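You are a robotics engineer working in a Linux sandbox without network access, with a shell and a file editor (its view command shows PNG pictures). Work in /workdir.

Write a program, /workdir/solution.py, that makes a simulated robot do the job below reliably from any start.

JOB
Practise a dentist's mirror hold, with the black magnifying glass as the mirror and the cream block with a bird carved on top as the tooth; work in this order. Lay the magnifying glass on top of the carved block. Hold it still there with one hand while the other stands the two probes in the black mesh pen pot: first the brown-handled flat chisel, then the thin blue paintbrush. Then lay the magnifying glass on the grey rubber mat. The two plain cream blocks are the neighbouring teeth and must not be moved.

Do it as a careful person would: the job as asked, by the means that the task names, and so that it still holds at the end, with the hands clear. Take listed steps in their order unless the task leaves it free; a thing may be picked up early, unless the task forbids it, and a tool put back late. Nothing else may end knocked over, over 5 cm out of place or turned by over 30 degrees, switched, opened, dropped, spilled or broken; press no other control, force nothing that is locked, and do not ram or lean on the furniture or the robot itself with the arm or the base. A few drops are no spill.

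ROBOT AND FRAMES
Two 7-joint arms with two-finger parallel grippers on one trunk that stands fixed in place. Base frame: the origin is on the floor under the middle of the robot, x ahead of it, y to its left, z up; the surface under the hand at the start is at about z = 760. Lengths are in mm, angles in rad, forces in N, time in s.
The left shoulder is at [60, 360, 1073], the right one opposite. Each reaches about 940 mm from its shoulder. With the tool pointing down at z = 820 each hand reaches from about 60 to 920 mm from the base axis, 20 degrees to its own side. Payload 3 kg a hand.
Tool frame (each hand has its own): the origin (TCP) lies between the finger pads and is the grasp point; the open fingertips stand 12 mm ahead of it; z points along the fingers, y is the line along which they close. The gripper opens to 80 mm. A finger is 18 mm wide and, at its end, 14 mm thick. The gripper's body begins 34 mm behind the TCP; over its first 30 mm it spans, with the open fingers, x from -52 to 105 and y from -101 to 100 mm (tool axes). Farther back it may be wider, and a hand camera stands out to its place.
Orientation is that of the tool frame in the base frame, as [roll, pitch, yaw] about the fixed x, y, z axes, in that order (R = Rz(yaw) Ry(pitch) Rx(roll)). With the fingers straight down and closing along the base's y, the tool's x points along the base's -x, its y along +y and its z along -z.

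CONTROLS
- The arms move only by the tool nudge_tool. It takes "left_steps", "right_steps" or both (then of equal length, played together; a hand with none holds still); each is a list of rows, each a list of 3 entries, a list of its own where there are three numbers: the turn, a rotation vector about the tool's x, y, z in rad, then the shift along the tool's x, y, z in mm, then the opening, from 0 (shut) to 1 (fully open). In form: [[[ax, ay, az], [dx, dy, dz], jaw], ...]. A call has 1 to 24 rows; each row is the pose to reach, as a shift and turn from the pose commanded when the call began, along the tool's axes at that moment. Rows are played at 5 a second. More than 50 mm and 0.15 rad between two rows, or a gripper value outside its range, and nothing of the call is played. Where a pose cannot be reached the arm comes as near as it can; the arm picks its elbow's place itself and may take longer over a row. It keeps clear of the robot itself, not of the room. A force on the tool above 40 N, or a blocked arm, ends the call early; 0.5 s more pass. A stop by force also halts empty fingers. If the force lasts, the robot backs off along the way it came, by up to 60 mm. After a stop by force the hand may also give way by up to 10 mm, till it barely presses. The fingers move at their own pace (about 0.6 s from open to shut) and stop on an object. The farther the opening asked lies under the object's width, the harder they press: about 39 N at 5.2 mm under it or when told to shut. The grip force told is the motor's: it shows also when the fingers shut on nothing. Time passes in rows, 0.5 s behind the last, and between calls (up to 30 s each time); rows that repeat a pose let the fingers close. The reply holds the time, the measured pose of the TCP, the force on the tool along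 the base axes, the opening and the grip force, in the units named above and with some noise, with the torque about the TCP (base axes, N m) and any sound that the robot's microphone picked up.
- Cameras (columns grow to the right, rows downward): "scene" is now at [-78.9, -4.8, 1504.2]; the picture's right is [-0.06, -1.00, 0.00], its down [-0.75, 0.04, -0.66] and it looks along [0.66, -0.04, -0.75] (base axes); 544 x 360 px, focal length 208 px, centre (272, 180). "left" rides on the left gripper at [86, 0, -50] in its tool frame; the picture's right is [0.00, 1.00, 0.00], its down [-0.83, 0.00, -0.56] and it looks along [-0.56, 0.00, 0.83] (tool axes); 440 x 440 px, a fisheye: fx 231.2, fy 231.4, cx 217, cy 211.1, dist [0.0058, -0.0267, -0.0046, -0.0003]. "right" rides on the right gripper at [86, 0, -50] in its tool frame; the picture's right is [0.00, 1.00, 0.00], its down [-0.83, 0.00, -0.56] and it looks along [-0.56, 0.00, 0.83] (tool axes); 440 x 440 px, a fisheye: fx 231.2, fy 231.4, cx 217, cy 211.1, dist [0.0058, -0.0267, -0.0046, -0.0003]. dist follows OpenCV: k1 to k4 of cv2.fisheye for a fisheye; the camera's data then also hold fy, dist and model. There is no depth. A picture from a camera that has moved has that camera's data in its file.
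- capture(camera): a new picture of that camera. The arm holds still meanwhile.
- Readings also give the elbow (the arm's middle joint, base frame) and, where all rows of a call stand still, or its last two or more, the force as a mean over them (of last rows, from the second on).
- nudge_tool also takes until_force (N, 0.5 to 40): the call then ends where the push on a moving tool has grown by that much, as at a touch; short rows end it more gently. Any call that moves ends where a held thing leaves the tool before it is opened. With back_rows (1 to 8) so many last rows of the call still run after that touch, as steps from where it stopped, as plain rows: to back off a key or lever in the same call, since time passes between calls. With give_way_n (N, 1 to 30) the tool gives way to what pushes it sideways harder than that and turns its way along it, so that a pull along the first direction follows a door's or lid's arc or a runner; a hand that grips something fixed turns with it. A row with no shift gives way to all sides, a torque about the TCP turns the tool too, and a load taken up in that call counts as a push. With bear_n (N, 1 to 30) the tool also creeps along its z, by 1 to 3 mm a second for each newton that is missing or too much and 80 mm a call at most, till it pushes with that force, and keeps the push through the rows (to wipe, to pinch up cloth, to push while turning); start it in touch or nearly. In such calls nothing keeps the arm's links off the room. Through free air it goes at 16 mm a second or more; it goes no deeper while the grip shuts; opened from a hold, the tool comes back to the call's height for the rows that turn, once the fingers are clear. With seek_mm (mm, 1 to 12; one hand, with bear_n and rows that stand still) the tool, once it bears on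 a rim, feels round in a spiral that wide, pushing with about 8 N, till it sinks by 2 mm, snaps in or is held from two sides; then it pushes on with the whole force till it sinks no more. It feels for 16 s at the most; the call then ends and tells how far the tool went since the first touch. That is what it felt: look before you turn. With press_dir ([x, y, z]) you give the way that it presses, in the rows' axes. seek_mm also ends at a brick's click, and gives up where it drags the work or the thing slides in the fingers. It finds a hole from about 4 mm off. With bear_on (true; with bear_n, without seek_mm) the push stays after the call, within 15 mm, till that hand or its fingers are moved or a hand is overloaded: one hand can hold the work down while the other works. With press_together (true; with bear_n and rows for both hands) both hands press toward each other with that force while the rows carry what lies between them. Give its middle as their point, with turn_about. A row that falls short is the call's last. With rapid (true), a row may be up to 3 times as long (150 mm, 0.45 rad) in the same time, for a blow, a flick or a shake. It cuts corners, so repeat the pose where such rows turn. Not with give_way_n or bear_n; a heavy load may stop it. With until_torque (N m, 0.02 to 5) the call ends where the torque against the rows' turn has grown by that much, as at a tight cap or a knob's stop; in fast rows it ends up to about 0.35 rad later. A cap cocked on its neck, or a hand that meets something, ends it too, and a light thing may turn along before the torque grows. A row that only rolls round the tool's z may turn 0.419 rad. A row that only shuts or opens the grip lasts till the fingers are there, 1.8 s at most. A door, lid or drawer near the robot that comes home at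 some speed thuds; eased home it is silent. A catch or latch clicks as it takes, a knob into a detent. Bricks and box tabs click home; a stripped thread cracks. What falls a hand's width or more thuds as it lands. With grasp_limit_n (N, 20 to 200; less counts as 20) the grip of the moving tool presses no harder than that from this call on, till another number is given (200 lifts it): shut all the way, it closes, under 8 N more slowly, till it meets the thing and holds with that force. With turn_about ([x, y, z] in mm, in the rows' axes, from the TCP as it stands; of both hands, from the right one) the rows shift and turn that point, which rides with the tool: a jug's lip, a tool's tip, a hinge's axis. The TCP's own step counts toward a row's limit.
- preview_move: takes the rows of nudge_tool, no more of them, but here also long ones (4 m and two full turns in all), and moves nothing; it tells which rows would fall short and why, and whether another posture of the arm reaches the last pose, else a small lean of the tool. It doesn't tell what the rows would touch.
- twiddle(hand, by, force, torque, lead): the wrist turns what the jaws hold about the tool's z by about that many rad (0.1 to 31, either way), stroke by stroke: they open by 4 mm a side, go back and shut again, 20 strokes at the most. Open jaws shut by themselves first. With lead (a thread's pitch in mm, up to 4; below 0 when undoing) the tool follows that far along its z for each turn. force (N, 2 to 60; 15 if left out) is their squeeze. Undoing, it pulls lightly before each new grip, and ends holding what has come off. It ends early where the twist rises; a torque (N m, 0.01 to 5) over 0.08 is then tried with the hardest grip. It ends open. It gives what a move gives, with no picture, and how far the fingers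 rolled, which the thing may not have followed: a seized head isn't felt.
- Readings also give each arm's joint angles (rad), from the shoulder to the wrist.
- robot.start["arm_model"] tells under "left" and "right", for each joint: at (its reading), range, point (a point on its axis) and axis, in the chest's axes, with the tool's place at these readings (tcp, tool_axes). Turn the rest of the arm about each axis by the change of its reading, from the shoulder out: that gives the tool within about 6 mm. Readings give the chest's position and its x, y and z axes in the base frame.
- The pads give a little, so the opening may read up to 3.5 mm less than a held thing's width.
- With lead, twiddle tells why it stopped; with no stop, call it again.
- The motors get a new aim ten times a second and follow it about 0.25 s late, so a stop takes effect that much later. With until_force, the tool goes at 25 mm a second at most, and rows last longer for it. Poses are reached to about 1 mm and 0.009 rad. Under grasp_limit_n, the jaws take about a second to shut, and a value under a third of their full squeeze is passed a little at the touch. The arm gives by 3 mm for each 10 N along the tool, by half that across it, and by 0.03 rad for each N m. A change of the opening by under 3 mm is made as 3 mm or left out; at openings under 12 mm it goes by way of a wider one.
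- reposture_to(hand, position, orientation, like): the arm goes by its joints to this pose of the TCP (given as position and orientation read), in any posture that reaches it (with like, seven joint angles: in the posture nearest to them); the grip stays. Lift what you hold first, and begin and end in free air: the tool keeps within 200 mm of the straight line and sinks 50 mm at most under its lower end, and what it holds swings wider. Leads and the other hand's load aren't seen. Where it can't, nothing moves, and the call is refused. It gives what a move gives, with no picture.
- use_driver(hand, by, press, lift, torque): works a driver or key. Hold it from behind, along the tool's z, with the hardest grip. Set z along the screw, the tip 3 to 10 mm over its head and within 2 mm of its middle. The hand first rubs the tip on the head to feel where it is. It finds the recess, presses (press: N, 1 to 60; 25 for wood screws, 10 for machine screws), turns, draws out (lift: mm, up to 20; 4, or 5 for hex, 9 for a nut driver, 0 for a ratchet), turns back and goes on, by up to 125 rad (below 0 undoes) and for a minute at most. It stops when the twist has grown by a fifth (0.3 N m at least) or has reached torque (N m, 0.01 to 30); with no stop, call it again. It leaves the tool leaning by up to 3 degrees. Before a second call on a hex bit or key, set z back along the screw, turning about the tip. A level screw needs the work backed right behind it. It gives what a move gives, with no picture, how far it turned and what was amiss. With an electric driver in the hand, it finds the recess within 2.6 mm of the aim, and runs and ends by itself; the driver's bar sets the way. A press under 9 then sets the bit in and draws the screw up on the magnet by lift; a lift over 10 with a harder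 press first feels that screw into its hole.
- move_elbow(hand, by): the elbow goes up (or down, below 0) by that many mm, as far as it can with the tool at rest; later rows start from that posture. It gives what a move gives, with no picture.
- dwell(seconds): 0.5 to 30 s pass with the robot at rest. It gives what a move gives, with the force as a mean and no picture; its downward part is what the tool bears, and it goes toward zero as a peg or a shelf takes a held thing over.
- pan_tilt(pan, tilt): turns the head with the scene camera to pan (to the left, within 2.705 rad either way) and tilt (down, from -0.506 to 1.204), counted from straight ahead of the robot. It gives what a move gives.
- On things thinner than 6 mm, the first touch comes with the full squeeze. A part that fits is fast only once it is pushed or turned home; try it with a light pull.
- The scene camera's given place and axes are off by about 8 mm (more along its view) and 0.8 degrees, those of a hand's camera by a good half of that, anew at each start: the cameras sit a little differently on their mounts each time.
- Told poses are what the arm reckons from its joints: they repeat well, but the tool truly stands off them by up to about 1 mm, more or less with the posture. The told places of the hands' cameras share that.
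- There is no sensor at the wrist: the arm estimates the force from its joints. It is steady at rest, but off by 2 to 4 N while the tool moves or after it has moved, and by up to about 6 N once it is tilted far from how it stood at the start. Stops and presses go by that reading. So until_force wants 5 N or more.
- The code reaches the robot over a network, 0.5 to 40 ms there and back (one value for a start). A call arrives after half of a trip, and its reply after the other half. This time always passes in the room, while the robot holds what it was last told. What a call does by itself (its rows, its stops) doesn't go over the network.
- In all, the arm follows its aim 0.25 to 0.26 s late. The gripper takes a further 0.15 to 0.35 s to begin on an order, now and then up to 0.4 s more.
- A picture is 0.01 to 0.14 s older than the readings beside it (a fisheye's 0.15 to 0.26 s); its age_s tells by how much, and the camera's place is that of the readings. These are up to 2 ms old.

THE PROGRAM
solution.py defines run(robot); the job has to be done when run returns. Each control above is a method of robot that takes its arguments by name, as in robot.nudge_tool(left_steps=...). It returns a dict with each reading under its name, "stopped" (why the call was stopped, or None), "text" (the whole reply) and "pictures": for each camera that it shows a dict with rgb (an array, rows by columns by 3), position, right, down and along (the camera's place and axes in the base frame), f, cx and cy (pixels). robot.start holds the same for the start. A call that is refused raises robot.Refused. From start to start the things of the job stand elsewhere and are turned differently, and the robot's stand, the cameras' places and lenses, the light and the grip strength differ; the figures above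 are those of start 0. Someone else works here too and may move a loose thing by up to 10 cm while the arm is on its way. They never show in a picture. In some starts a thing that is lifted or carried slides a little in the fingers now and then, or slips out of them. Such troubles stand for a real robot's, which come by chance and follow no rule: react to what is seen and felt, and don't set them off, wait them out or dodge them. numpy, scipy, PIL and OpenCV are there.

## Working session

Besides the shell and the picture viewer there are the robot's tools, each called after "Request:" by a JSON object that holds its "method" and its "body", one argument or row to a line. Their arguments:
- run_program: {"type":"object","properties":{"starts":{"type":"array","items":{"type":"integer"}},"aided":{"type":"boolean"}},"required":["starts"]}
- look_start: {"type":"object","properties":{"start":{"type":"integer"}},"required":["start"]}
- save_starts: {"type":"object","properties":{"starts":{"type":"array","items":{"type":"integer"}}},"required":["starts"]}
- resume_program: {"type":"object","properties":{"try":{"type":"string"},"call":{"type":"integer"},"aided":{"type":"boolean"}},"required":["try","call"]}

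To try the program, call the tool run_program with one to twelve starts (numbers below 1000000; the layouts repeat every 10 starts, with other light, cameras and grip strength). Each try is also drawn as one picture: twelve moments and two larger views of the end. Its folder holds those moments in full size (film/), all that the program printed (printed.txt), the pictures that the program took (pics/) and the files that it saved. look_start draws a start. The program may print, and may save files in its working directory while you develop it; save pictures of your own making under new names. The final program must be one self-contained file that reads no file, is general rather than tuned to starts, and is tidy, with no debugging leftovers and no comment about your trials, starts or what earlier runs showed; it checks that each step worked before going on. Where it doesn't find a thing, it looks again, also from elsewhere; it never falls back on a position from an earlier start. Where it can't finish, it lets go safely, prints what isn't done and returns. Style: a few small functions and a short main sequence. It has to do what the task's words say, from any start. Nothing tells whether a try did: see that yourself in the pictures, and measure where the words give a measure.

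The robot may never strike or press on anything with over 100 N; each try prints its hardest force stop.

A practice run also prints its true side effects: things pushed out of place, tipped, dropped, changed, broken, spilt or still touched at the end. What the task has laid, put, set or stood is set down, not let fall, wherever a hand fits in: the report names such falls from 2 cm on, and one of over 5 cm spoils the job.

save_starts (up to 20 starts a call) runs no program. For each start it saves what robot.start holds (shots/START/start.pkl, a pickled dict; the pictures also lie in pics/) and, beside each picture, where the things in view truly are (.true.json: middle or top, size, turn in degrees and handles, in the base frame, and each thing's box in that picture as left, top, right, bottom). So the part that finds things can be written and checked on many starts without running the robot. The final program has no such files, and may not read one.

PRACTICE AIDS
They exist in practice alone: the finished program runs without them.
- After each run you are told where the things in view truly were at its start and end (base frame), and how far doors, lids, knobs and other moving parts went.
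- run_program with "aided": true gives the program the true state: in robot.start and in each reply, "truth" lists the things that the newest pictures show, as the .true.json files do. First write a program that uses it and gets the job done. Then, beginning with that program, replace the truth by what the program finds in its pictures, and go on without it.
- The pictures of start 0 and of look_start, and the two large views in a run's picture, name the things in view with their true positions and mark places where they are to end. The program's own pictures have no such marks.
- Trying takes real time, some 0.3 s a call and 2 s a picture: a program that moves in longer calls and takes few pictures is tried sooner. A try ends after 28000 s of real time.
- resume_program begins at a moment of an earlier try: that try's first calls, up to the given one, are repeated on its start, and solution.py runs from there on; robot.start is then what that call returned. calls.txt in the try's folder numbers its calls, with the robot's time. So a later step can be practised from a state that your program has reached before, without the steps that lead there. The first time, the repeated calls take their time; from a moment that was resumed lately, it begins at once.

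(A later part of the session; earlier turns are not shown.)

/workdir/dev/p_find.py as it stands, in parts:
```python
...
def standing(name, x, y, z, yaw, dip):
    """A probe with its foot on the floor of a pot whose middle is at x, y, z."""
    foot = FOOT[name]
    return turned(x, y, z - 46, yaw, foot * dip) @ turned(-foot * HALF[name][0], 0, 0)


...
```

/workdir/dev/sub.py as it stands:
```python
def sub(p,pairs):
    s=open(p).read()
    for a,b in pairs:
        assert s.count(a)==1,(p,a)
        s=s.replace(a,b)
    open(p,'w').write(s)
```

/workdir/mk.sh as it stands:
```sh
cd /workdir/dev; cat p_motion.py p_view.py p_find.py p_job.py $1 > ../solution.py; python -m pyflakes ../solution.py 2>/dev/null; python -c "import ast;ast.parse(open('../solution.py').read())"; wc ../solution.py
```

```bash
cd /workdir && cat dev/p_view.py dev/p_find.py
```

```text
# Pictures

class View:
    """One picture of a hand's camera, as (bright, blue, purple) log colours to be looked up at points of the room."""

    def __init__(self, picture, covers, mount=np.eye(4), cast=0):
        self.lens = picture
        self.camera = frame(picture["position"], np.array([picture[k] for k in ("right", "down", "along")]).T) @ mount
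        self.spot = self.camera[:2, 3] + 150 * self.camera[:2, 2]
        logs = np.log(cv2.GaussianBlur(np.float32(picture["rgb"]), (0, 0), 0.7) + 12)
        self.colour = np.float32(logs @ np.array([[1 / 3] * 3, [-1, 0, 1], [0.5, -1, 0.5]]).T - cast)
        rows, columns = np.indices(logs.shape[:2])
        self.colour[np.hypot(columns - picture["cx"], rows - picture["cy"]) > 0.975 * picture["f"]] = np.nan
        self.hide(covers)

    def hide(self, covers):
        hidden = np.zeros(self.colour.shape[:2], np.uint8)
        for points in covers:
            cv2.fillConvexPoly(hidden, cv2.convexHull(self.pixels(points).round().astype(np.int32)), 1)
        self.colour[cv2.dilate(hidden, np.ones((7, 7))) > 0] = np.nan

    def pixels(self, points):
        lens = self.lens
        ray = (points - self.camera[:3, 3]) @ self.camera[:3, :3]
        off = np.hypot(ray[..., :1], ray[..., 1:2]) + 1e-9
        angle = np.minimum(np.arctan2(off, ray[..., 2:]), 1.4)
        bent = angle * np.polyval([*lens["dist"][::-1], 1], angle ** 2)
        return np.float32(ray[..., :2] * bent / off * [lens["f"], lens["fy"]] + [lens["cx"], lens["cy"]])

    def colours(self, points):
        """The colours at rows by columns of points; nan where the camera does not see them."""
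        return cv2.remap(self.colour, self.pixels(points), None, cv2.INTER_LINEAR, borderValue=(np.nan,) * 3)


def level_grid(middle, reach, step, height):
    xs, ys = (np.arange(m - r, m + r, step) for m, r in zip(middle, reach))
    return np.stack(np.broadcast_arrays(xs[None], ys[:, None], height), -1)


def shifted(values):
    """Poses for small shifts and turns, the turns in mm at an arm of 500."""
    poses = np.tile(np.eye(4), (*values.shape[:-1], 1, 1))
    poses[..., :3, :3], poses[..., :3, 3] = Rotation.from_rotvec(values[..., 3:] / 500).as_matrix(), values[..., :3]
    return poses


def mount_error(views):
    """How a camera sits on its mount: the correction under which its views agree on the grain of the desk."""
    grid = level_grid(views[-1].camera[:2, 3] + [180, 0], (300, 380), 2, DESK)
    greys = [view.colours(grid)[..., 0] for view in views]
    grains = [grey - cv2.GaussianBlur(grey, (0, 0), 4) for grey in greys]
    pairs = []
    for a, b in combinations(range(len(views)), 2):
        one, two = (np.uint8(np.clip(np.nan_to_num(grains[k]) * 600, -127, 127) + 128) for k in (a, b))
        both = cv2.erode(np.uint8(np.isfinite(grains[a] + grains[b])), np.ones((15, 15)))
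        here = cv2.goodFeaturesToTrack(one, 500, 0.002, 9, mask=both, blockSize=11)
        if here is None:
            continue
        there, found, miss = cv2.calcOpticalFlowPyrLK(one, two, here, None, maxLevel=2)
        good = (found[:, 0] > 0) & (miss[:, 0] < np.median(miss))
        marks = [grid[0, 0] + 2 * np.c_[pixels[good, 0], np.zeros(good.sum())] for pixels in (here, there)]
        cameras = views[a].camera, views[b].camera
        pairs.append([(camera, place(np.linalg.inv(camera), points)) for camera, points in zip(cameras, marks)])

    def hits(camera, rays):
        rays = rays @ camera[:3, :3].T
        return camera[:2, 3] + rays[:, :2] * (DESK - camera[2, 3]) / rays[:, 2:]

    def misses(values):
        gaps = [np.subtract(*(hits(camera @ shifted(values), rays) for camera, rays in pair)).ravel() for pair in pairs]
        gaps = np.concatenate(gaps)
        return np.concatenate([np.sign(gaps) * np.sqrt(np.log1p((gaps / scale) ** 2)), values / 3])

    values = np.zeros(6)
    for scale in (4, 1.5, 0.6):
        values = least_squares(misses, values).x
    return shifted(values)


def desk_colour(views):
    grid = level_grid((520, views[-1].camera[1, 3]), (220, 250), 8, DESK)
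    return np.nanmedian([view.colours(grid) for view in views], (0, 1, 2))


def bystanders(views):
    """Points at the height of the palm that every view shows bright, so that something may stand there."""
    grid = level_grid((560, 0), (340, 640), 8, DESK + 55)
    greys = np.array([view.colours(grid)[..., 0] for view in views])
    return grid[((greys > 0.45).sum(0) > 1) & ~(greys < 0.45).any(0)]


# Finding things

# A paint is a colour, told against that of the desk, and how much a step in each of its three parts counts.
PAINTS = {"black": (-0.19, 0.47, 0, 5.5, 7.5, 40),
          "mesh": (-0.23, 0.56, 0.01, 4.5, 5, 13),
          "brown": (0.25, 0.08, 0.06, 4.2, 5.5, 40),
          "blade": (-0.8, 0.33, 0.05, 1.9, 5.5, 18),
          "steel": (1.4, 0.3, 0, 3, 1.7, 4),
          "blue": (0, 1.1, 0.02, 2.4, 3.8, 20),
          "hair": (0.15, -0.4, -0.05, 3.5, 7, 11),
          "grey": (-0.05, 0.6, -0.02, 5, 5.5, 20),
          "cream": (1, 0.1, 0.03, 3, 3, 7)}


def edge(point, tangent, paint, radius=0.0, depth=99.0):
    """A narrow and a wide pair of probes across the edge that lies `radius` beside the point."""
    return [[*point, *tangent, radius, depth, gap, *PAINTS[paint]] for gap in (1.5, 4)]


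def rod(xs, radii, paint, count):
    """Both flanks of a round part that lies along x."""
    return [row for x in np.linspace(xs[0], xs[-1], count) for side in (1, -1) for radius in [np.interp(x, xs, radii)]
            for row in edge((x, 0, 0), (side, 0, 0), paint, radius, radius)]


def end(x, side, paint):
    """Where a part ends toward +x (side 1) or -x (side -1)."""
    return 2 * edge((x, 0, 0), (0, -side, 0), paint)


def hoop(x, z, radius, paint, count, wall=0.0):
    """The edge of a level disc, or both edges of a ring with so thick a wall."""
    return [row for a in np.arange(count) * 2 * np.pi / count for side in ((1, -1) if wall else (1,))
            for row in edge((x + radius * np.cos(a), radius * np.sin(a), z), (side * np.sin(a), -side * np.cos(a), 0),
                            paint, wall / 2, wall / 2 or 99)]


def square(half, z, paint):
    return [row for c, s in ((1, 0), (0, 1), (-1, 0), (0, -1)) for k in (-0.85, -0.3, 0.3, 0.85)
            for row in edge((half * (c - k * s), half * (s + k * c), z), (s, -c, 0), paint)]


OUTLINES = {name: np.array(rows, float) for name, rows in {
    "glass": rod((-85, -65, -45, -15, 8), (10, 11.3, 10.3, 7.5, 8.3), "black", 9) + end(-95, -1, "black")
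             + hoop(53.5, 0, 38.5, "black", 10, 6),
    "chisel": rod((-68, -50, 20, 28), (10, 11, 11, 9.5), "brown", 7) + end(-75, -1, "brown") + end(33, 1, "brown")
              + rod((48, 62), (6, 6), "blade", 2) + end(66, 1, "blade")
              + rod((70, 70), (6, 6), "steel", 1) + end(75, 1, "steel"),
    "brush": rod((-107, -50, 20, 50), (1.9, 3.6, 4.8, 4.2), "blue", 9) + end(-112, -1, "blue") + end(54, 1, "blue")
             + rod((60, 80), (3.5, 2.8), "steel", 2) + rod((92, 102), (3.2, 2.6), "hair", 2) + end(86, -1, "hair"),
    "pot": hoop(0, -46, 43, "mesh", 16) + hoop(0, 46, 39, "mesh", 12, 4),
    "mat": square(75, 1, "grey"),
    "tooth": square(45, 30, "cream") + square(45, -27, "cream")}.items()}
BLUE_RADII = (-112, -107, -50, 20, 54), (1, 1.6, 3, 4, 3.5)
TURNS = {"glass": range(0, 360, 5), "chisel": range(0, 360, 5), "brush": range(0, 360, 3),
         "pot": [0], "mat": range(-45, 45, 5), "tooth": range(-45, 45, 5)}
Sighting = namedtuple("Sighting", "score pose")
LEVEL, SIDEWAYS, ASLANT = (4, 4, 0, 0, 0, 20), (1, 4, 0, 0, 0, 20), (5, 5, 8, 0, 70, 25)
PROPPED, SNUG, LOOSE = (4, 4, 5, 70, 60, 20), (0.7, 0.7, 0.7, 0, 4, 4), (3, 0.7, 0.7, 0, 80, 4)
SURE = 0.5


def probes(outline, poses, eye):
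    """Where the outline's inner and outer probes lie for each pose, as seen from the eye."""
    turn = poses[:, :3, :3].transpose(0, 2, 1)
    points = outline[:, 0:3] @ turn + poses[:, None, :3, 3]
    across = np.cross(outline[:, 3:6] @ turn, points - eye)
    across /= np.linalg.norm(across, axis=2, keepdims=True)
    radius, depth = outline[:, 6:7], outline[:, 7:8]
    gap = outline[:, 8:9] * np.linalg.norm(points - eye, axis=2, keepdims=True) / 230
    return points + across * (radius - np.minimum(gap, depth)), points + across * (radius + gap)


def unlike(one, two, weights):
    return np.sqrt((((one - two) * weights) ** 2).sum(-1))


def match(views, name, poses):
    """How well the views show a thing at each pose, from -1 to 1: sharp edges with its own paint inside."""
    outline = OUTLINES[name]
    paint, weights = outline[:, 9:12], outline[:, 12:]
    total, seen = 0, 0.25 * len(outline)
    for view in views:
        inner, outer = (view.colours(side) for side in probes(outline, poses, view.camera[:3, 3]))
        contrast = np.minimum(unlike(outer, paint, weights) + 1.3 * unlike(inner, outer, weights), 7)
        votes = np.tanh(1 + contrast - 2 * unlike(inner, paint, weights))
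        say = min(1, (380 / np.linalg.norm(poses[0, :3, 3] - view.camera[:3, 3])) ** 4)
        total, seen = total + say * np.nansum(votes, 1), seen + say * np.isfinite(votes).sum(1)
    return total / seen


def scan(view, name, starts, reach, count=20, step=3, rim=141):
    """The likeliest poses among the starts, each shifted over a level window."""
    outline, middle, size, layers = OUTLINES[name], starts[0, :2, 3], 2 * reach // step, {}

    def layer(point, paint):
        key = round(point[2] / 5) * 5, *paint
        if key not in layers:
            colours = view.colours(level_grid(middle, (reach + rim,) * 2, step, key[0]))
            layers[key] = np.int16(127 * np.minimum(unlike(np.nan_to_num(colours), paint[:3], paint[3:]), 4.5))
        x, y = np.clip(np.round((point[:2] - middle + rim) / step), 0, 2 * rim // step).astype(int)
        return layers[key][y:y + size, x:x + size]

    scores = np.zeros((len(starts), size, size), np.int16)
    for score, inner, outer in zip(scores, *probes(outline, starts, starts[0, :3, 3] + [1, 0, 400])):
        for a, b, paint in zip(inner, outer, outline[:, 9:].tolist()):
            score += cv2.subtract(layer(b, paint), layer(a, paint), dtype=cv2.CV_8S)
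    best, found = scores.max(0), []
    for _ in range(count):
        y, x = np.unravel_index(best.argmax(), best.shape)
        found.append(turned(x * step - reach, y * step - reach, 0) @ starts[scores[:, y, x].argmax()])
        cv2.circle(best, (int(x), int(y)), 6, -9999, -1)
    return found


def refine(views, name, pose, spread=LEVEL, pivot=0.0, stay=0.002):
    """The best match near a pose, and its pose; `spread` is along and about the thing's own axes."""
    random = np.random.default_rng(0)
    steps = np.vstack([np.zeros(6), random.normal(size=(140, 6))])
    for _ in range(7):
        poses = pose @ turned(pivot, 0, 0) @ shifted(steps * spread) @ turned(-pivot, 0, 0)
        scores = match(views, name, poses) - stay * steps ** 2 @ np.sign(spread)
        best = steps[np.argsort(-scores)[:10]]
        steps = np.vstack([best, best[:3].mean(0) + random.normal(size=(50, 10)) @ (best - best.mean(0)) / 2.5])
    pose = poses[scores.argmax()]
    beside = match(views, name, np.array([pose @ turned(x, y, 0) for x, y in product((-18, 18), repeat=2)]))
    return Sighting(scores.max() - max(beside.mean(), 0), pose)


def spun(name, pose):
    """The pose, turned about the upright through its middle in all ways that look different."""
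    return np.array([turned(*pose[:3, 3], yaw) @ turned(*-pose[:3, 3]) @ pose for yaw in TURNS[name]])


def sightings(views, name, windows, count, spread=LEVEL):
    """The best few sightings in (view, starts, reach) windows, the best first; one at the edge of reach ranks lower."""
    poses = [pose for view, starts, reach in windows for pose in scan(view, name, starts, reach)]
    poses.sort(key=lambda pose: -match(views, name, pose[None])[0])
    return sorted((refine(views, name, pose, spread) for pose in poses[:count]),
                  key=lambda seen: max(np.hypot(*seen.pose[:2, 3]) - 720, 0) / 500 - seen.score)


def on_desk(views, name, count):
    windows = [(view, spun(name, turned(*view.spot, DESK + HALF[name][2])), 240) for view in views]
    return sightings(views, name, windows, count)


def carved(views, pose, presumed=False):
    """Whether the top of a block is rough; as `presumed` where no view shows all of it."""
    tops = [view.colours(place(pose, level_grid((0, 0), (32, 32), 1.5, 31)))[..., 0] for view in views]
    roughness = [np.std(top - cv2.GaussianBlur(top, (0, 0), 4)) for top in tops if np.isfinite(top).all()]
    return np.median(roughness) > 0.022 if roughness else presumed


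def filled(views, pot):
    """Whether the steepest view shows something brown over the blue-grey floor of the pot."""
    view = min(views, key=lambda view: np.linalg.norm((view.camera - pot)[:2, 3]))
    blue = view.colours(place(pot, [tube(radius, (-46, -46)) for radius in (10, 17, 23, 28)]))[..., 1]
    return np.ptp(np.percentile(blue, (4, 80))) > 0.21


def standing(name, x, y, z, yaw, dip):
    """A probe with its foot on the floor of a pot whose middle is at x, y, z."""
    foot = FOOT[name]
    return turned(x, y, z - 46, yaw, foot * dip) @ turned(-foot * HALF[name][0], 0, 0)


def leaning(views, name):
    """Sightings of a thing that is propped up on another, with its lowest point on the desk."""
    slants = [(0, -25), (0, 25)] + [(-48, -10), (48, -10)] * (name == "glass")
    poses = [grounded(name, turned(*views[0].spot, 0, 0, dip, roll)) for roll, dip in slants]
    return [seen for pose in poses for seen in sightings(views, name, [(views[0], spun(name, pose), 180)], 3, PROPPED)
            if abs(place(seen.pose, SHAPES[name])[:, 2].min() - DESK) < 12]


def anywhere(views, name, things):
    """The likeliest sighting of a thing, on the desk, on the tooth, in the pot or leaning; nearness counts for it."""
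    found = [refine(views, name, things[name])] + on_desk(views, name, 12)[:4]
    if name == "glass":
        starts = spun(name, raised(frame(things["tooth"][:3, 3]), 38.5))
        found += sightings(views, name, [(view, starts, 75) for view in views], 4)[:1]
    if name in ("chisel", "brush"):
        starts = np.array([standing(name, *things["pot"][:3, 3], yaw, dip)
                           for dip in range(80, 50, -5) for yaw in range(0, 360, 10)])
        score, pose = sightings(views, name, [(view, starts, 36) for view in views], 6, ASLANT)[0]
        bonus = 0.1 if name == "brush" else 0.35 if filled(views, things["pot"]) else -0.15
        found.append(Sighting(score + bonus, pose))
    if name in FOOT and max(seen.score for seen in found) < 0.65:
        found += [Sighting(score - 0.05, pose) for score, pose in leaning(views, name)]
    gaps = [np.linalg.norm((pose - things[name])[:2, 3]) for _, pose in found]
    found = [Sighting(score + 0.15 * np.exp(-gap / 120), pose) for (score, pose), gap in zip(found, gaps)
             if name != "tooth" or carved(views, pose, gap < 20)]
    return max(found + [Sighting(-1, things[name])], key=lambda seen: seen.score)


def tracked(view, name, pose):
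    """Where one view shows a thing that was last seen at this pose."""
    near, far = refine([view], name, pose, SIDEWAYS), sightings([view], name, [(view, spun(name, pose), 105)], 3)[0]
    return far if far.score > near.score + 0.15 else near


def blue_widths(view, tool, eye, rays):
    """How wide a blue stripe looks at 100 mm along each ray in the tool's frame; nan against a blue ground."""
    blue = view.colours(place(tool, eye + 100 * rays[:, None] + np.linspace((0, -13, 0), (0, 13, 0), 105)))[..., 1]
    ground, peak = blue[:, [0, -1]].max(1), blue[:, 36:-36].max(1)
    level = np.percentile(np.nan_to_num(peak), 78)
    there = peak > np.maximum(ground + 0.12, level - 0.6 - rays[:, 0] / 3)
    return np.where(ground < level - 0.2, there * (blue > (peak + ground)[:, None] / 2).sum(1) / 4, np.nan)


def brush_in_hand(view, tool, held):
    """The slide and pivot under which the brush's handle looks as wide as it does, down the middle of the view."""
    eye, angles = place(np.linalg.inv(tool), view.camera[:3, 3]) * [1, 0, 1], np.arange(-50, 20, 0.5) * DEG
    rays = np.stack([np.sin(angles), 0 * angles, np.cos(angles)], 1)
    grip, moves = -held[:3, 3] @ held[:3, 0], np.array(list(product(range(-60, 1, 2), range(-50, 21))))
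    poses = held @ np.array([turned(grip, 0, 0, dip=pivot) @ frame([slide - grip, 0, 0]) for slide, pivot in moves])
    ways, eyes = rays @ poses[:, :3, :3], (eye - poses[:, None, :3, 3]) @ poses[:, :3, :3]
    depths = -eyes[..., 2] / ways[..., 2]
    widths = 200 * np.interp(eyes[..., 0] + depths * ways[..., 0], *BLUE_RADII, 0, 0) / np.abs(depths)
    misfit = np.nansum(np.clip(np.abs(widths - blue_widths(view, tool, eye, rays)) - 0.15 * widths, 0, 0.9), 1)
    return poses[np.argmin(misfit + np.abs(moves) @ (0.5, 0.4) + 8 * moves.any(1))]


def in_hand(view, name, tool, held):
    """How a thing sits between the fingers, which let it slide and pivot; as before unless the view clearly differs."""
    if name == "brush":
        return brush_in_hand(view, tool, held) if held[0, 0] < 0 else held
    same = refine([view], name, tool @ held, SNUG)
    slid = refine([view], name, tool @ held, LOOSE, -held[:3, 3] @ held[:3, 0], 0.01)
    clear = slid.score > max(same.score + (0.14 if name == "glass" else 0.05), 0.2)
    return np.linalg.inv(tool) @ slid.pose if clear else held
```

```bash
cd /workdir && cat dev/p_job.py
```

```text
# The job

Grasp = namedtuple("Grasp", "places leans skews camera opening")
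GRASPS = {"glass": Grasp((-3, -12), (10, 0, -10, -20, -28), (0, -12, 12), (0, 2), 46),
          "hold": Grasp((-66, -56), (10, 20, 0, -10), (0,), (0, 3), 54),
          "chisel": Grasp((-52, -60, -46), (25, 33, 41, 15, 5), (0, -12, 12, -24, 24), (4, 0), 50),
          "brush": Grasp((42, 30, 18), (33, 25, 15, 5), (0, -12, 12, -24, 24), (12, 0), 40)}
MAKESHIFTS = {"glass": Grasp((-45, -12, -60, -76), (10, -10, -30), (0, -18, 18, -34, 34), (0, 2), 60),
              "chisel": Grasp((-20, 2, 22, -42, -62), (25, 5, -15, 41), (0, -18, 18, -34, 34), (1, 0), 56),
              "brush": Grasp((10, 46, 70, -25, -55), (25, 5, -15), (0, -18, 18, -36, 36), (1, 0), 42)}
LOOKOUTS = (((430, 170, 310), -63, -11), ((650, 190, 300), -25, -18), ((560, 250, 240), 0, -40),
            ((440, 400, 320), 46, -29), ((470, 380, 340), 0, -14))


def lookout(arm, index):
    (x, y, height), heading, lean = LOOKOUTS[index]
    return hand_pose((x, arm.sign * y, DESK + height), arm.sign * heading, lean)


def grasps(pose, name, style):
    """(cost, tool pose, where the fingers will turn the thing to) for the ways of gripping a lying thing."""
    options, thing, hand = [], cKDTree(place(pose, SHAPES[name])), np.vstack([PALM, *fingers(style.opening)])
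    for along, side, lean, skew in product(style.places, (1, -1), style.leans, style.skews):
        tool = hand_pose(place(pose, [along, 0, 0]), yaw_of(pose) + skew + 90 - 90 * side * FOOT[name], side * lean)
        tips = tool[2, 3] - HALF[name][2] + (2.5 if pose[2, 2] > 0.98 else -5)
        tips = tips if tips > DESK + 3.5 else DESK + HALF[name][2] / 5
        tool = raised(tool, tips - place(tool, fingers(0)[0])[:, 2].min())
        cost = abs(along - style.places[0]) / 12 + ((lean - style.leans[0]) / 15) ** 2 + (skew / 16) ** 2
        if thing.query(place(tool, hand), distance_upper_bound=9)[0].min() > 8:
            options.append((cost + style.camera[side < 0], tool, turned(along, 0, 0, skew) @ turned(-along, 0, 0)))
    return options


def stances(name, things):
    """(cost, pose) for the ways of standing a probe in the pot: near its middle, and off the chisel's foot."""
    chisel = cKDTree(place(things["chisel"], np.linspace((-25, 0, 0), (75, 0, 0), 20))[:, :2])
    feet = [(0, 0)] if name == "chisel" else product((-9, 0, 9), (-20, -10, 0, 10, 20))
    for (along, across), yaw, dip in product(feet, range(0, 360, 20), (78, 86)):
        x, y, z = place(turned(*things["pot"][:3, 3], yaw), [along, across, 0])
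        crowding = max(0, 22 - chisel.query([x, y])[0])
        yield (dip - 78) / 5 + (along / 8) ** 2 + (across / 20) ** 2 + (crowding / 4) ** 2, standing(name, x, y, z, yaw, dip)


def berths(name, target, things):
    """(cost, pose) for the ways in which a thing may come to rest on or in its target, or else on the desk."""
    pose = things[target or name]
    x, y, z = pose[:3, 3]
    if target == "tooth":
        return [(abs(yaw - 90) / 25, turned(x, y, z + 38.5, yaw) @ turned(-27, 0, 0)) for yaw in range(30, 151, 15)]
    if target == "mat":
        return [(3 - 3 * np.cos((yaw + 40) * DEG), turned(x, y, z + 10.5, yaw) @ turned(-9, 0, 0))
                for yaw in yaw_of(pose) + 45 + 90 * np.arange(4)]
    if target == "pot":
        return stances(name, things)
    attitudes = [(abs(dip) / 2, turned(0, 0, 0, yaw_of(pose), dip)) for dip in range(-24, 25, 12)]
    attitudes.append((4, turned(-x, -y, 0) @ pose))
    spots = product((360, 410), (-120, -50, 20, 50, 120), range(-60, 61, 30))
    return [(cost + (np.hypot(ahead - x, side - y) + abs(turn)) / 100,
             grounded(name, turned(ahead, side, 0, turn) @ attitude))
            for (ahead, side, turn), (cost, attitude) in product(spots, attitudes)]


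class Job:
    """What is known about the desk, and the steps that are carried out on it."""

    def __init__(self, robot):
        readings = dict(robot.start)
        self.left, self.right = Arm(robot, "left", readings), Arm(robot, "right", readings)
        self.things, self.neighbours, self.bystanders = {}, [], np.empty((0, 3))
        self.random = np.random.default_rng(0)

    def other(self, arm):
        return self.right if arm is self.left else self.left

    def obstacles(self, *but):
        """Points on the things, leaving out what is down in the pot."""
        points = np.vstack([place(pose, SHAPES[name]) for name, pose in self.things.items() if name not in but]
                           + [place(pose, SHAPES["tooth"]) for pose in self.neighbours])
        x, y, z = (points - self.things["pot"][:3, 3]).T
        return points[(np.hypot(x, y) > 36) | (z > 55)]

    def plan(self, arm, options, skip, onto=None, opening=80, vary=0.0):
        """The cheapest option whose pose is clear of everything and within reach, and the way to a place over it."""
        body, tree, doubtful = arm.body(opening), cKDTree(self.obstacles(skip)), cKDTree(self.bystanders)
        everything = cKDTree(np.vstack([self.obstacles(skip, onto), place(self.other(arm).pose, PALM)]))

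        def nearest(tree, points, limit=30):
            return min(tree.query(points, distance_upper_bound=limit)[0].min(), limit)

        def aloft(pose):
            pose = raised(pose, max(0, DESK + 105 - place(pose, body)[:, 2].min()))
            while nearest(tree, place(pose, body), 40) < 40:
                pose = raised(pose, 12)
            return pose

        def hover(pose):
            out = pose[:2, 3] - arm.points[0, :2]
            return aloft(turned(*out * 0.7 * max(0, 320 / np.linalg.norm(out) - 1), 0) @ pose)

        def risk(pose):
            gap = min(*(nearest(everything, place(raised(pose, height), body)) for height in (0, 40, 80)),
                      place(pose, PALM)[:, 2].min() - DESK + 8)
            doubt = ((30 - nearest(doubtful, place(pose, PALM))) / 16) ** 2
            return ((30 - gap) / 8) ** 2 + doubt if gap > 6 else np.inf

        costs = [option[0] + risk(option[1]) for option in options] + self.random.uniform(0, vary, len(options))
        best = [k for k in np.argsort(costs)[:120] if np.isfinite(costs[k])]
        if best:
            hovers = np.array([hover(options[k][1]) for k in best])
            joints, totals = arm.postures(np.array([options[k][1] for k in best]), hovers, self.other(arm))
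            totals += np.repeat(costs[best], 3)
            for n in [n for n in np.argsort(totals)[:24] if np.isfinite(totals[n])]:
                option = options[best[n // 3]]
                route = [aloft(pose) for pose in arm.sweep(joints[n])] + [hovers[n // 3]]
                if arm.can(route + [raised(option[1], 35), option[1]]):
                    return option, route
        raise Unreachable(f"the {arm.side} hand finds no clear pose within its reach")

    def go(self, arm, options, skip, **wishes):
        """Travels to a place over the best option; None if the arm was stopped on its way."""
        option, route = self.plan(arm, options, skip, **wishes)
        return option if arm.move(*route) else None

    def park(self, arm):
        with suppress(Unreachable):
            self.go(arm, [(0, lookout(arm, -1))], arm.holds)

    def view(self, arm):
        """A new view from the hand, with what it holds measured and then left out."""
        view = View(*arm.picture(), arm.mount, arm.cast)
        if arm.holds:
            arm.held, shape = in_hand(view, arm.holds, arm.pose, arm.held), SHAPES[arm.holds]
            view.hide(np.array_split(place(arm.pose @ arm.held, shape[np.argsort(shape[:, 0])]), 3))
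        return view

    def survey(self):
        """Looks the desk over with both hands, which also shows how their cameras sit, and finds the things."""
        views = []
        for arm in (self.left, self.right):
            pictures = []
            for index in range(len(LOOKOUTS)):
                arm.move(lookout(arm, index), pace=45)
                pictures.append(arm.picture())
            raw = [View(*picture) for picture in pictures]
            arm.mount, arm.cast = mount_error(raw), desk_colour(raw)
            views += [View(*picture, arm.mount, arm.cast) for picture in pictures]
        found = {name: on_desk(views, name, 40 if name == "tooth" else 20) for name in SHAPES}
        self.neighbours = [pose for score, pose in found["tooth"] if score > SURE and not carved(views, pose)]
        self.bystanders = bystanders(views)
        found["tooth"].sort(key=lambda seen: seen.score < SURE or not carved(views, seen.pose))
        self.things = {name: seen[0].pose for name, seen in found.items()}
        for name, (score, pose) in ((name, seen[0]) for name, seen in found.items()):
            if score < SURE or name == "tooth" and not carved(views, pose):
                arm = self.left if pose[1, 3] > 0 else self.right
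                self.seek(arm, name)
                self.park(arm)

    def look_down(self, arm, spot, offset, vary):
        """A view of a spot from above and about `offset` behind it, past whatever the hand holds."""
        options, sides = [], (-0.6, 0.6) if arm.holds else (0,)
        for heading, back, side, height in product(range(0, 360, 30), (20, 90, 150, 220), sides, (240, 320)):
            eye = place(turned(*spot, DESK + height, heading), [-back, side * height, 0])
            options.append((abs(back - offset) / 15 + height / 50,
                            hand_pose(eye, heading, np.arctan2(back, height) / DEG - 28) @ turned(-86, 0, 50)))
        with suppress(Unreachable):
            self.go(arm, options, arm.holds, vary=vary)
        view = self.view(arm)
        pot = tracked(view, "pot", self.things["pot"])
        if pot.score > SURE:
            self.things["pot"] = pot.pose
        return view

    def seek(self, arm, name):
        """Finds a thing in two views, looking first where it is expected and then farther afield."""
        expected = self.things[name][:2, 3]
        afield = sorted(product((400, 620), arm.sign * np.array([-120, 130, 400])),
                        key=lambda spot: np.hypot(*spot - expected))
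        spots, hints = [expected, expected, *afield, expected], []
        for attempt, spot in enumerate(spots):
            views = [self.look_down(arm, spot, offset, attempt) for offset in (20, 90)]
            score, pose = anywhere(views, name, self.things)
            where = pose[:2, 3]
            if score > SURE and np.hypot(*where - spot) < 130:
                self.things[name] = pose
                return
            if score > SURE - 0.1 and len(hints) < 5 and all(np.hypot(*where - hint) > 50 for hint in hints):
                hints.append(where)
                spots.insert(attempt + 1, where)
        raise Missing(f"the {name} is not to be found")

    def take(self, arm, name, style, vary):
        """Grips a thing, looking again on the way down; False if it was not where it had been seen."""
        seen = self.things[name]
        under = "tooth" if seen[2, 3] > DESK + 60 else "mat"
        option = self.go(arm, grasps(seen, name, style), name, onto=under, opening=style.opening, vary=vary)
        if not option:
            return False
        grasp = np.linalg.inv(seen) @ option[1]
        for height in (40, 6):
            score, pose = tracked(self.view(arm), name, self.things[name])
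            if score < 0.22:
                return False
            self.things[name], goal = pose, raised(pose @ grasp, height)
            arm.opening = style.opening if height < 40 else 80
            if apart(pose, seen) > 15 or not (arm.move(goal) if height == 40 else arm.lower(goal) < 4):
                return False
        if refine([self.view(arm)], name, pose).score < 0.1 or arm.lower(pose @ grasp, 1.5) > 4:
            return False
        arm.grip(0)
        if not 0.8 * HALF[name][2] < arm.read("gripper_width") < 3.2 * HALF[name][2]:
            arm.grip(style.opening)
            return False
        arm.holds, arm.held = name, np.linalg.inv(arm.pose) @ pose @ option[2]
        arm.held[1, 3] = 0
        return True

    def put(self, arm, target, vary):
        """Sets the held thing on its target and lets go; False if either has shifted or something is in the way."""
        name, held = arm.holds, arm.held
        options = [(cost, pose @ np.linalg.inv(held), pose) for cost, pose in berths(name, target, self.things)]
        option = self.go(arm, options, name, opening=GRASPS[name].opening, vary=vary, onto=target != "pot" and target)
        if not option:
            return False
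        for height in (110, 60, 10) if target == "pot" else (30, 8):
            view = self.view(arm)
            if apart(arm.held, held) > 15 or target and refine([view], target, self.things[target]).score < -0.12:
                return False
            goal = option[2] @ np.linalg.inv(arm.held)
            if arm.lower(raised(goal, height)) > 2:
                break
        else:
            arm.lower(raised(goal, -7), 1.5)
        if arm.pose[2, 3] > goal[2, 3] + (10 if target in ("tooth", "mat") else 25):
            return False
        self.things[name] = option[2]
        arm.let_go()
        return True

    def pick(self, arm, name, style, vary):
        """Grips a thing, or else backs off, finds it anew and returns False."""
        if self.take(arm, name, style, vary):
            return True
        arm.move(raised(arm.pose, 40))
        arm.grip(80)
        self.seek(arm, name)
        return False

    def lift(self, arm):
        """Lifts the held thing; from the tooth it is drawn off low, handle first, away from the other blocks."""
        pose = self.things[arm.holds]
        if pose[2, 3] > DESK + 60:
            arm.move(raised(arm.pose, 16), turned(*-105 * pose[:2, 0], 20) @ arm.pose, pace=20)
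        else:
            arm.move(raised(arm.pose, 60), pace=20)
        self.view(arm)

    def carry(self, arm, target):
        """Lifts the held thing and sets it on its target or, where that fails with this grip, in the open."""
        self.lift(arm)
        for attempt in range(8):
            try:
                if self.put(arm, target, attempt):
                    return
                arm.move(raised(arm.pose, 30))
                target = target if attempt < 3 else None
                if target:
                    self.seek(arm, target)
            except (Unreachable, Missing):
                target = None
        raise Failed(f"the {arm.holds} could not be set down")

    def shift(self, arm, name, target, vary):
        """One go at moving a thing; True if it was set down. What lies in a tight spot is first laid in the open."""
        try:
            gripped = self.pick(arm, name, GRASPS[name], vary)
        except Unreachable:
            gripped, target = self.pick(arm, name, MAKESHIFTS[name], vary), None
        if gripped:
            try:
                self.carry(arm, target)
            except Dropped:
                gripped, self.things[name] = False, turned(*(arm.pose @ arm.held)[:2, 3], DESK + HALF[name][2])
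                arm.grip(80)
            self.seek(arm, name)
        return gripped

    def bring(self, arm, name, target):
        """Moves a thing until it is seen to rest on its target; a glass that fell there is laid anew."""
        for attempt in range(16):
            laid = self.shift(arm, name, target, attempt / 3)
            if (laid or target == "pot") and (not target or self.rests(name, target)):
                return
        raise Failed(f"the {name} does not come to rest where it should")

    def rests(self, name, target):
        pose = np.linalg.inv(self.things[target]) @ self.things[name]
        if target == "pot":
            return abs(pose[2, 0]) > 0.6 and np.hypot(*place(pose, [FOOT[name] * HALF[name][0], 0, 0])[:2]) < 50
        x, y, z = place(pose, [15, 0, 0])
        return max(abs(x), abs(y)) < {"tooth": 30, "mat": 40}[target] and z > HALF[target][2] and pose[2, 2] > 0.97

    def gather(self):
        """Where the hand that is to handle a thing cannot grip it, has the other lay it nearer the middle."""
        for arm, name in ((self.left, "brush"), (self.left, "chisel"), (self.right, "glass")):
            try:
                style = MAKESHIFTS[name]
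                self.plan(arm, grasps(self.things[name], name, style), name, opening=style.opening)
            except Unreachable:
                self.bring(self.other(arm), name, None)
                self.park(self.other(arm))

    def hold(self):
        """Lays the glass on the tooth and takes it by the end of its handle, which leaves the left hand room."""
        for attempt in range(6):
            if not self.rests("glass", "tooth"):
                self.bring(self.right, "glass", "tooth")
            if self.pick(self.right, "glass", GRASPS["hold"], attempt / 3):
                return
        raise Failed("the glass could not be held on the tooth")

    def stand(self, name):
        self.bring(self.left, name, "pot")
        if self.right.read("gripper_width") < HALF["glass"][2]:
            raise Failed("the right hand has lost hold of the glass")

    def finish(self):
        self.park(self.left)
        self.right.let_go()
        self.bring(self.right, "glass", "mat")
        self.park(self.right)

    def give_up(self):
        """Sets down whatever is still held and takes the hands away."""
        for arm in (self.left, self.right):
            with suppress(Failed, arm.robot.Refused):
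                if arm.holds and apart(arm.pose @ arm.held, self.things[arm.holds]) > 15:
                    self.put(arm, None, 0)
            with suppress(Failed, arm.robot.Refused):
                if arm.holds and apart(arm.pose @ arm.held, self.things[arm.holds]) > 15:
                    arm.lower(raised(arm.pose, DESK - place(arm.pose, arm.body(0))[:, 2].min()))
            with suppress(Failed, arm.robot.Refused):
                arm.let_go()
                self.park(arm)


def run(robot):
    job = Job(robot)
    steps = [("find the things", job.survey),
             ("get them within reach", job.gather),
             ("lay the magnifying glass on the carved block and hold it", job.hold),
             ("stand the chisel in the pot", lambda: job.stand("chisel")),
             ("stand the paintbrush in the pot", lambda: job.stand("brush")),
             ("lay the magnifying glass on the mat", job.finish)]
    for index, (_, step) in enumerate(steps):
        try:
            step()
        except (Failed, robot.Refused) as trouble:
            print(f"Stopped, as {trouble}. Not done:", "; ".join(text for text, _ in steps[index:]))
            return job.give_up()
    print("The job is done.")
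```

```bash
cd /workdir && python - <<'E'
import sys
sys.path.insert(0,'dev')
from sub import sub
sub('dev/p_job.py',[("""        crowding = max(0, 22 - chisel.query([x, y])[0])
        yield (dip - 78) / 5 + (along / 8) ** 2 + (across / 20) ** 2 + (crowding / 4) ** 2, standing(name, x, y, z, yaw, dip)
""","""        crowding = max(0, 22 - chisel.query([x, y])[0])
        cost = (dip - 78) / 5 + (along / 8) ** 2 + (across / 20) ** 2 + (crowding / 4) ** 2
        yield cost, standing(name, x, y, z, yaw, dip)
""")])
E
sh mk.sh p_truth.py; awk 'length>120' solution.py; cat dev/p_truth.py; cat dev/brief.sh; ls runs | tail -5
```

```text
 1000  6343 51928 ../solution.py
KEY={'magnifying glass':'glass','carved bird block':'tooth','flat chisel':'chisel','pen pot':'pot','art brush':'brush','rubber carving mat':'mat','plain basswood block':'block'}
        if t: return 'err %s yaw %.0f'%((P[:3,3]-t[0]['centre']).round(),(yaw_of(P)-t[0]['yaw']+(45 if name in('tooth','mat') else 180))%(90 if name in('tooth','mat') else 360)-(45 if name in('tooth','mat') else 180))
            h={'seek':(250,330)[len(LOG)>0 and LOG[-1]['tag'].endswith(':250')],'take':0 if 'pose' in l and arm.opening<80 else l.get('height','')}.get(n,l.get('height',''))
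    LOG.append(dict(tag=st[0] if st else '',cam=arm.side,pic=pic,truth=STATE['r'].get('truth',[]),pose=arm.pose,width=float(arm.read('gripper_width')),holds=arm.holds,held=arm.held,things=dict(j.things),time=arm.reply['time']))
    if arm.read('elbow')[2]<1180 and arm.reply['time']>STATE.get('el',0): STATE['el']=arm.reply['time']+15; dbg('   !! elbow',arm.side,arm.reply['time'],arm.read('elbow').round())
        if 'as much as was asked' in str(arm.reply['stopped']): dbg('   touch %.1f above'%(arm.pose[2,3]-poses[-1][2,3]))
        else: dbg('   !! stop',arm.side,arm.reply['time'],str(arm.reply['stopped'])[:110],'reach' if 'out of reach' in arm.reply['text'] else '',arm.pose[:3,3].round())
        dbg(name,arm.side,n,[x for x in a[:1] if name=='put'],r,'t',arm.reply['time'],'w',arm.read('gripper_width'),'#%d'%(len(LOG)-1),s.things[n][:3,3].round(),_err(n,s.things[n]) if name!='put' else ''); return r
    if len(o)>2: dbg('   plan cost %.1f gap %.1f by %.0f heading %.0f'%(o[0],cKDTree(s.obstacles(skip,onto)).query(place(o[1],arm.body(opening)))[0].min(),cKDTree(s.bystanders).query(place(o[1],PALM))[0].min(),yaw_of(o[1]@turned(0,0,0,0,180))))
            if apart(r,a[3])>.1: dbg('   slid',a[1],'#%d'%(len(LOG)-1),(np.linalg.inv(a[3])@r)[:3,3].round(1),round(apart(r,a[3]),1),_err(a[1],a[2]@r))
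            if len(a[0])>3: dbg('   survey',a[1],'%.2f'%r[0].score,'next %.2f'%max([x.score for x in r if np.linalg.norm((x.pose-r[0].pose)[:2,3])>30]+[-1]),_err(a[1],r[0].pose))
    if n in('put','take'): dbg('   check',n,a[1],'%.2f'%r.score,'#%d'%(len(LOG)-1),'off %.0f'%np.linalg.norm((r.pose-a[2])[:2,3]))

import pickle,sys,time
KEY={'magnifying glass':'glass','carved bird block':'tooth','flat chisel':'chisel','pen pot':'pot','art brush':'brush','rubber carving mat':'mat','plain basswood block':'block'}
LOG=[]; STATE={}; _print=print; _F=open('dbg.txt','w')
def dbg(*a): _print(*a,file=_F,flush=True)
def _err(name,P):
    for e in LOG[::-1][:10]:
        t=[t for t in e['truth'] if KEY.get(t['name'])==name]
        if t: return 'err %s yaw %.0f'%((P[:3,3]-t[0]['centre']).round(),(yaw_of(P)-t[0]['yaw']+(45 if name in('tooth','mat') else 180))%(90 if name in('tooth','mat') else 360)-(45 if name in('tooth','mat') else 180))
    return ''
_picture=Arm.picture
def picture(arm):
    class Spy:
        def __getattr__(s,k): return getattr(STATE['robot'],k)
        def capture(s,camera): STATE['r']=STATE['robot'].capture(camera=camera); return STATE['r']
    arm.robot=Spy(); pic,parts=_picture(arm); arm.robot=STATE['robot']; j=STATE['job']
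    f=sys._getframe(1); st=[]
    while f:
        n=f.f_code.co_name; l=f.f_locals
        if n in('take','put','carry','seek','survey'):
            h={'seek':(250,330)[len(LOG)>0 and LOG[-1]['tag'].endswith(':250')],'take':0 if 'pose' in l and arm.opening<80 else l.get('height','')}.get(n,l.get('height',''))
            st.append(n+':'+str(l.get('name',arm.holds))+':'+str(l.get('target',''))+':'+str(h))
        f=f.f_back
    LOG.append(dict(tag=st[0] if st else '',cam=arm.side,pic=pic,truth=STATE['r'].get('truth',[]),pose=arm.pose,width=float(arm.read('gripper_width')),holds=arm.holds,held=arm.held,things=dict(j.things),time=arm.reply['time']))
    return pic,parts
Arm.picture=picture
_play=Arm.play
def play(arm,poses,**o):
    try: ok=_play(arm,poses,**o)
    except Dropped as e: dbg('   DROPPED',e,arm.reply['time'],arm.pose[:3,3].round()); raise
    if arm.read('elbow')[2]<1180 and arm.reply['time']>STATE.get('el',0): STATE['el']=arm.reply['time']+15; dbg('   !! elbow',arm.side,arm.reply['time'],arm.read('elbow').round())
    if not ok:
        if 'as much as was asked' in str(arm.reply['stopped']): dbg('   touch %.1f above'%(arm.pose[2,3]-poses[-1][2,3]))
        else: dbg('   !! stop',arm.side,arm.reply['time'],str(arm.reply['stopped'])[:110],'reach' if 'out of reach' in arm.reply['text'] else '',arm.pose[:3,3].round())
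    return ok
Arm.play=play
def traced(name):
    f=getattr(Job,name)
    def g(s,arm,*a,**k):
        n=arm.holds or a[0]; r=f(s,arm,*a,**k); n=a[0] if name!='put' else n
        dbg(name,arm.side,n,[x for x in a[:1] if name=='put'],r,'t',arm.reply['time'],'w',arm.read('gripper_width'),'#%d'%(len(LOG)-1),s.things[n][:3,3].round(),_err(n,s.things[n]) if name!='put' else ''); return r
    setattr(Job,name,g)
traced('take'); traced('put'); traced('seek')
_plan=Job.plan
def plan(s,arm,options,skip,onto=None,opening=80,vary=0.):
    try: o,route=_plan(s,arm,options,skip,onto,opening,vary)
    except Unreachable: dbg('   !! unreachable',arm.side,skip,len(options),arm.reply['time']); raise
    if len(o)>2: dbg('   plan cost %.1f gap %.1f by %.0f heading %.0f'%(o[0],cKDTree(s.obstacles(skip,onto)).query(place(o[1],arm.body(opening)))[0].min(),cKDTree(s.bystanders).query(place(o[1],PALM))[0].min(),yaw_of(o[1]@turned(0,0,0,0,180))))
    return o,route
Job.plan=plan
def spy(name):
    f=globals()[name]
    def g(*a,**k):
        r=f(*a,**k)
        if name=='in_hand':
            if apart(r,a[3])>.1: dbg('   slid',a[1],'#%d'%(len(LOG)-1),(np.linalg.inv(a[3])@r)[:3,3].round(1),round(apart(r,a[3]),1),_err(a[1],a[2]@r))
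        elif name=='on_desk':
            if len(a[0])>3: dbg('   survey',a[1],'%.2f'%r[0].score,'next %.2f'%max([x.score for x in r if np.linalg.norm((x.pose-r[0].pose)[:2,3])>30]+[-1]),_err(a[1],r[0].pose))
        elif name=='anywhere' or a[1]!='pot': dbg('   '+name,a[1],'%.2f'%r.score,r.pose[:3,3].round(),_err(a[1],r.pose))
        return r
    globals()[name]=g
for n in('in_hand','anywhere','tracked','on_desk'): spy(n)
_refine=refine
def refine(*a,**k):
    r=_refine(*a,**k); n=sys._getframe(1).f_code.co_name
    if n in('put','take'): dbg('   check',n,a[1],'%.2f'%r.score,'#%d'%(len(LOG)-1),'off %.0f'%np.linalg.norm((r.pose-a[2])[:2,3]))
    return r
_init=Job.__init__
def init(s,robot): _init(s,robot); STATE.update(robot=robot,job=s)
Job.__init__=init
_run=run
def run(robot):
    try: _run(robot)
    finally:
        dbg('neighbours',[p[:2,3].round().tolist() for p in STATE['job'].neighbours],'cpu %.0f'%time.process_time())
        pickle.dump(LOG,open('log.pkl','wb'))
for d in /workdir/runs/$1_*; do echo "== $d"; awk '/survey/{printf "%s %s/%s ",$2,$3,$5; next} /^neighbours/{print "\ncpu",$NF; next} /DROP|!!|False|slid|None\]/{printf "\n%s",substr($0,1,140); next} /anywhere/{if($3<0.65) printf "\n%s",substr($0,1,120); next} /check put/{if($4<0) printf "\n%s",$0; next} /check take|tracked/{ if($(2+($1=="check")+1)<0.3) printf "\n%s",$0; next} /plan cost/{if($5<12) printf "\n%s",$0}' $d/dbg.txt; done
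023_start103
023_start106
023_start109
024_start106
025_start106
```

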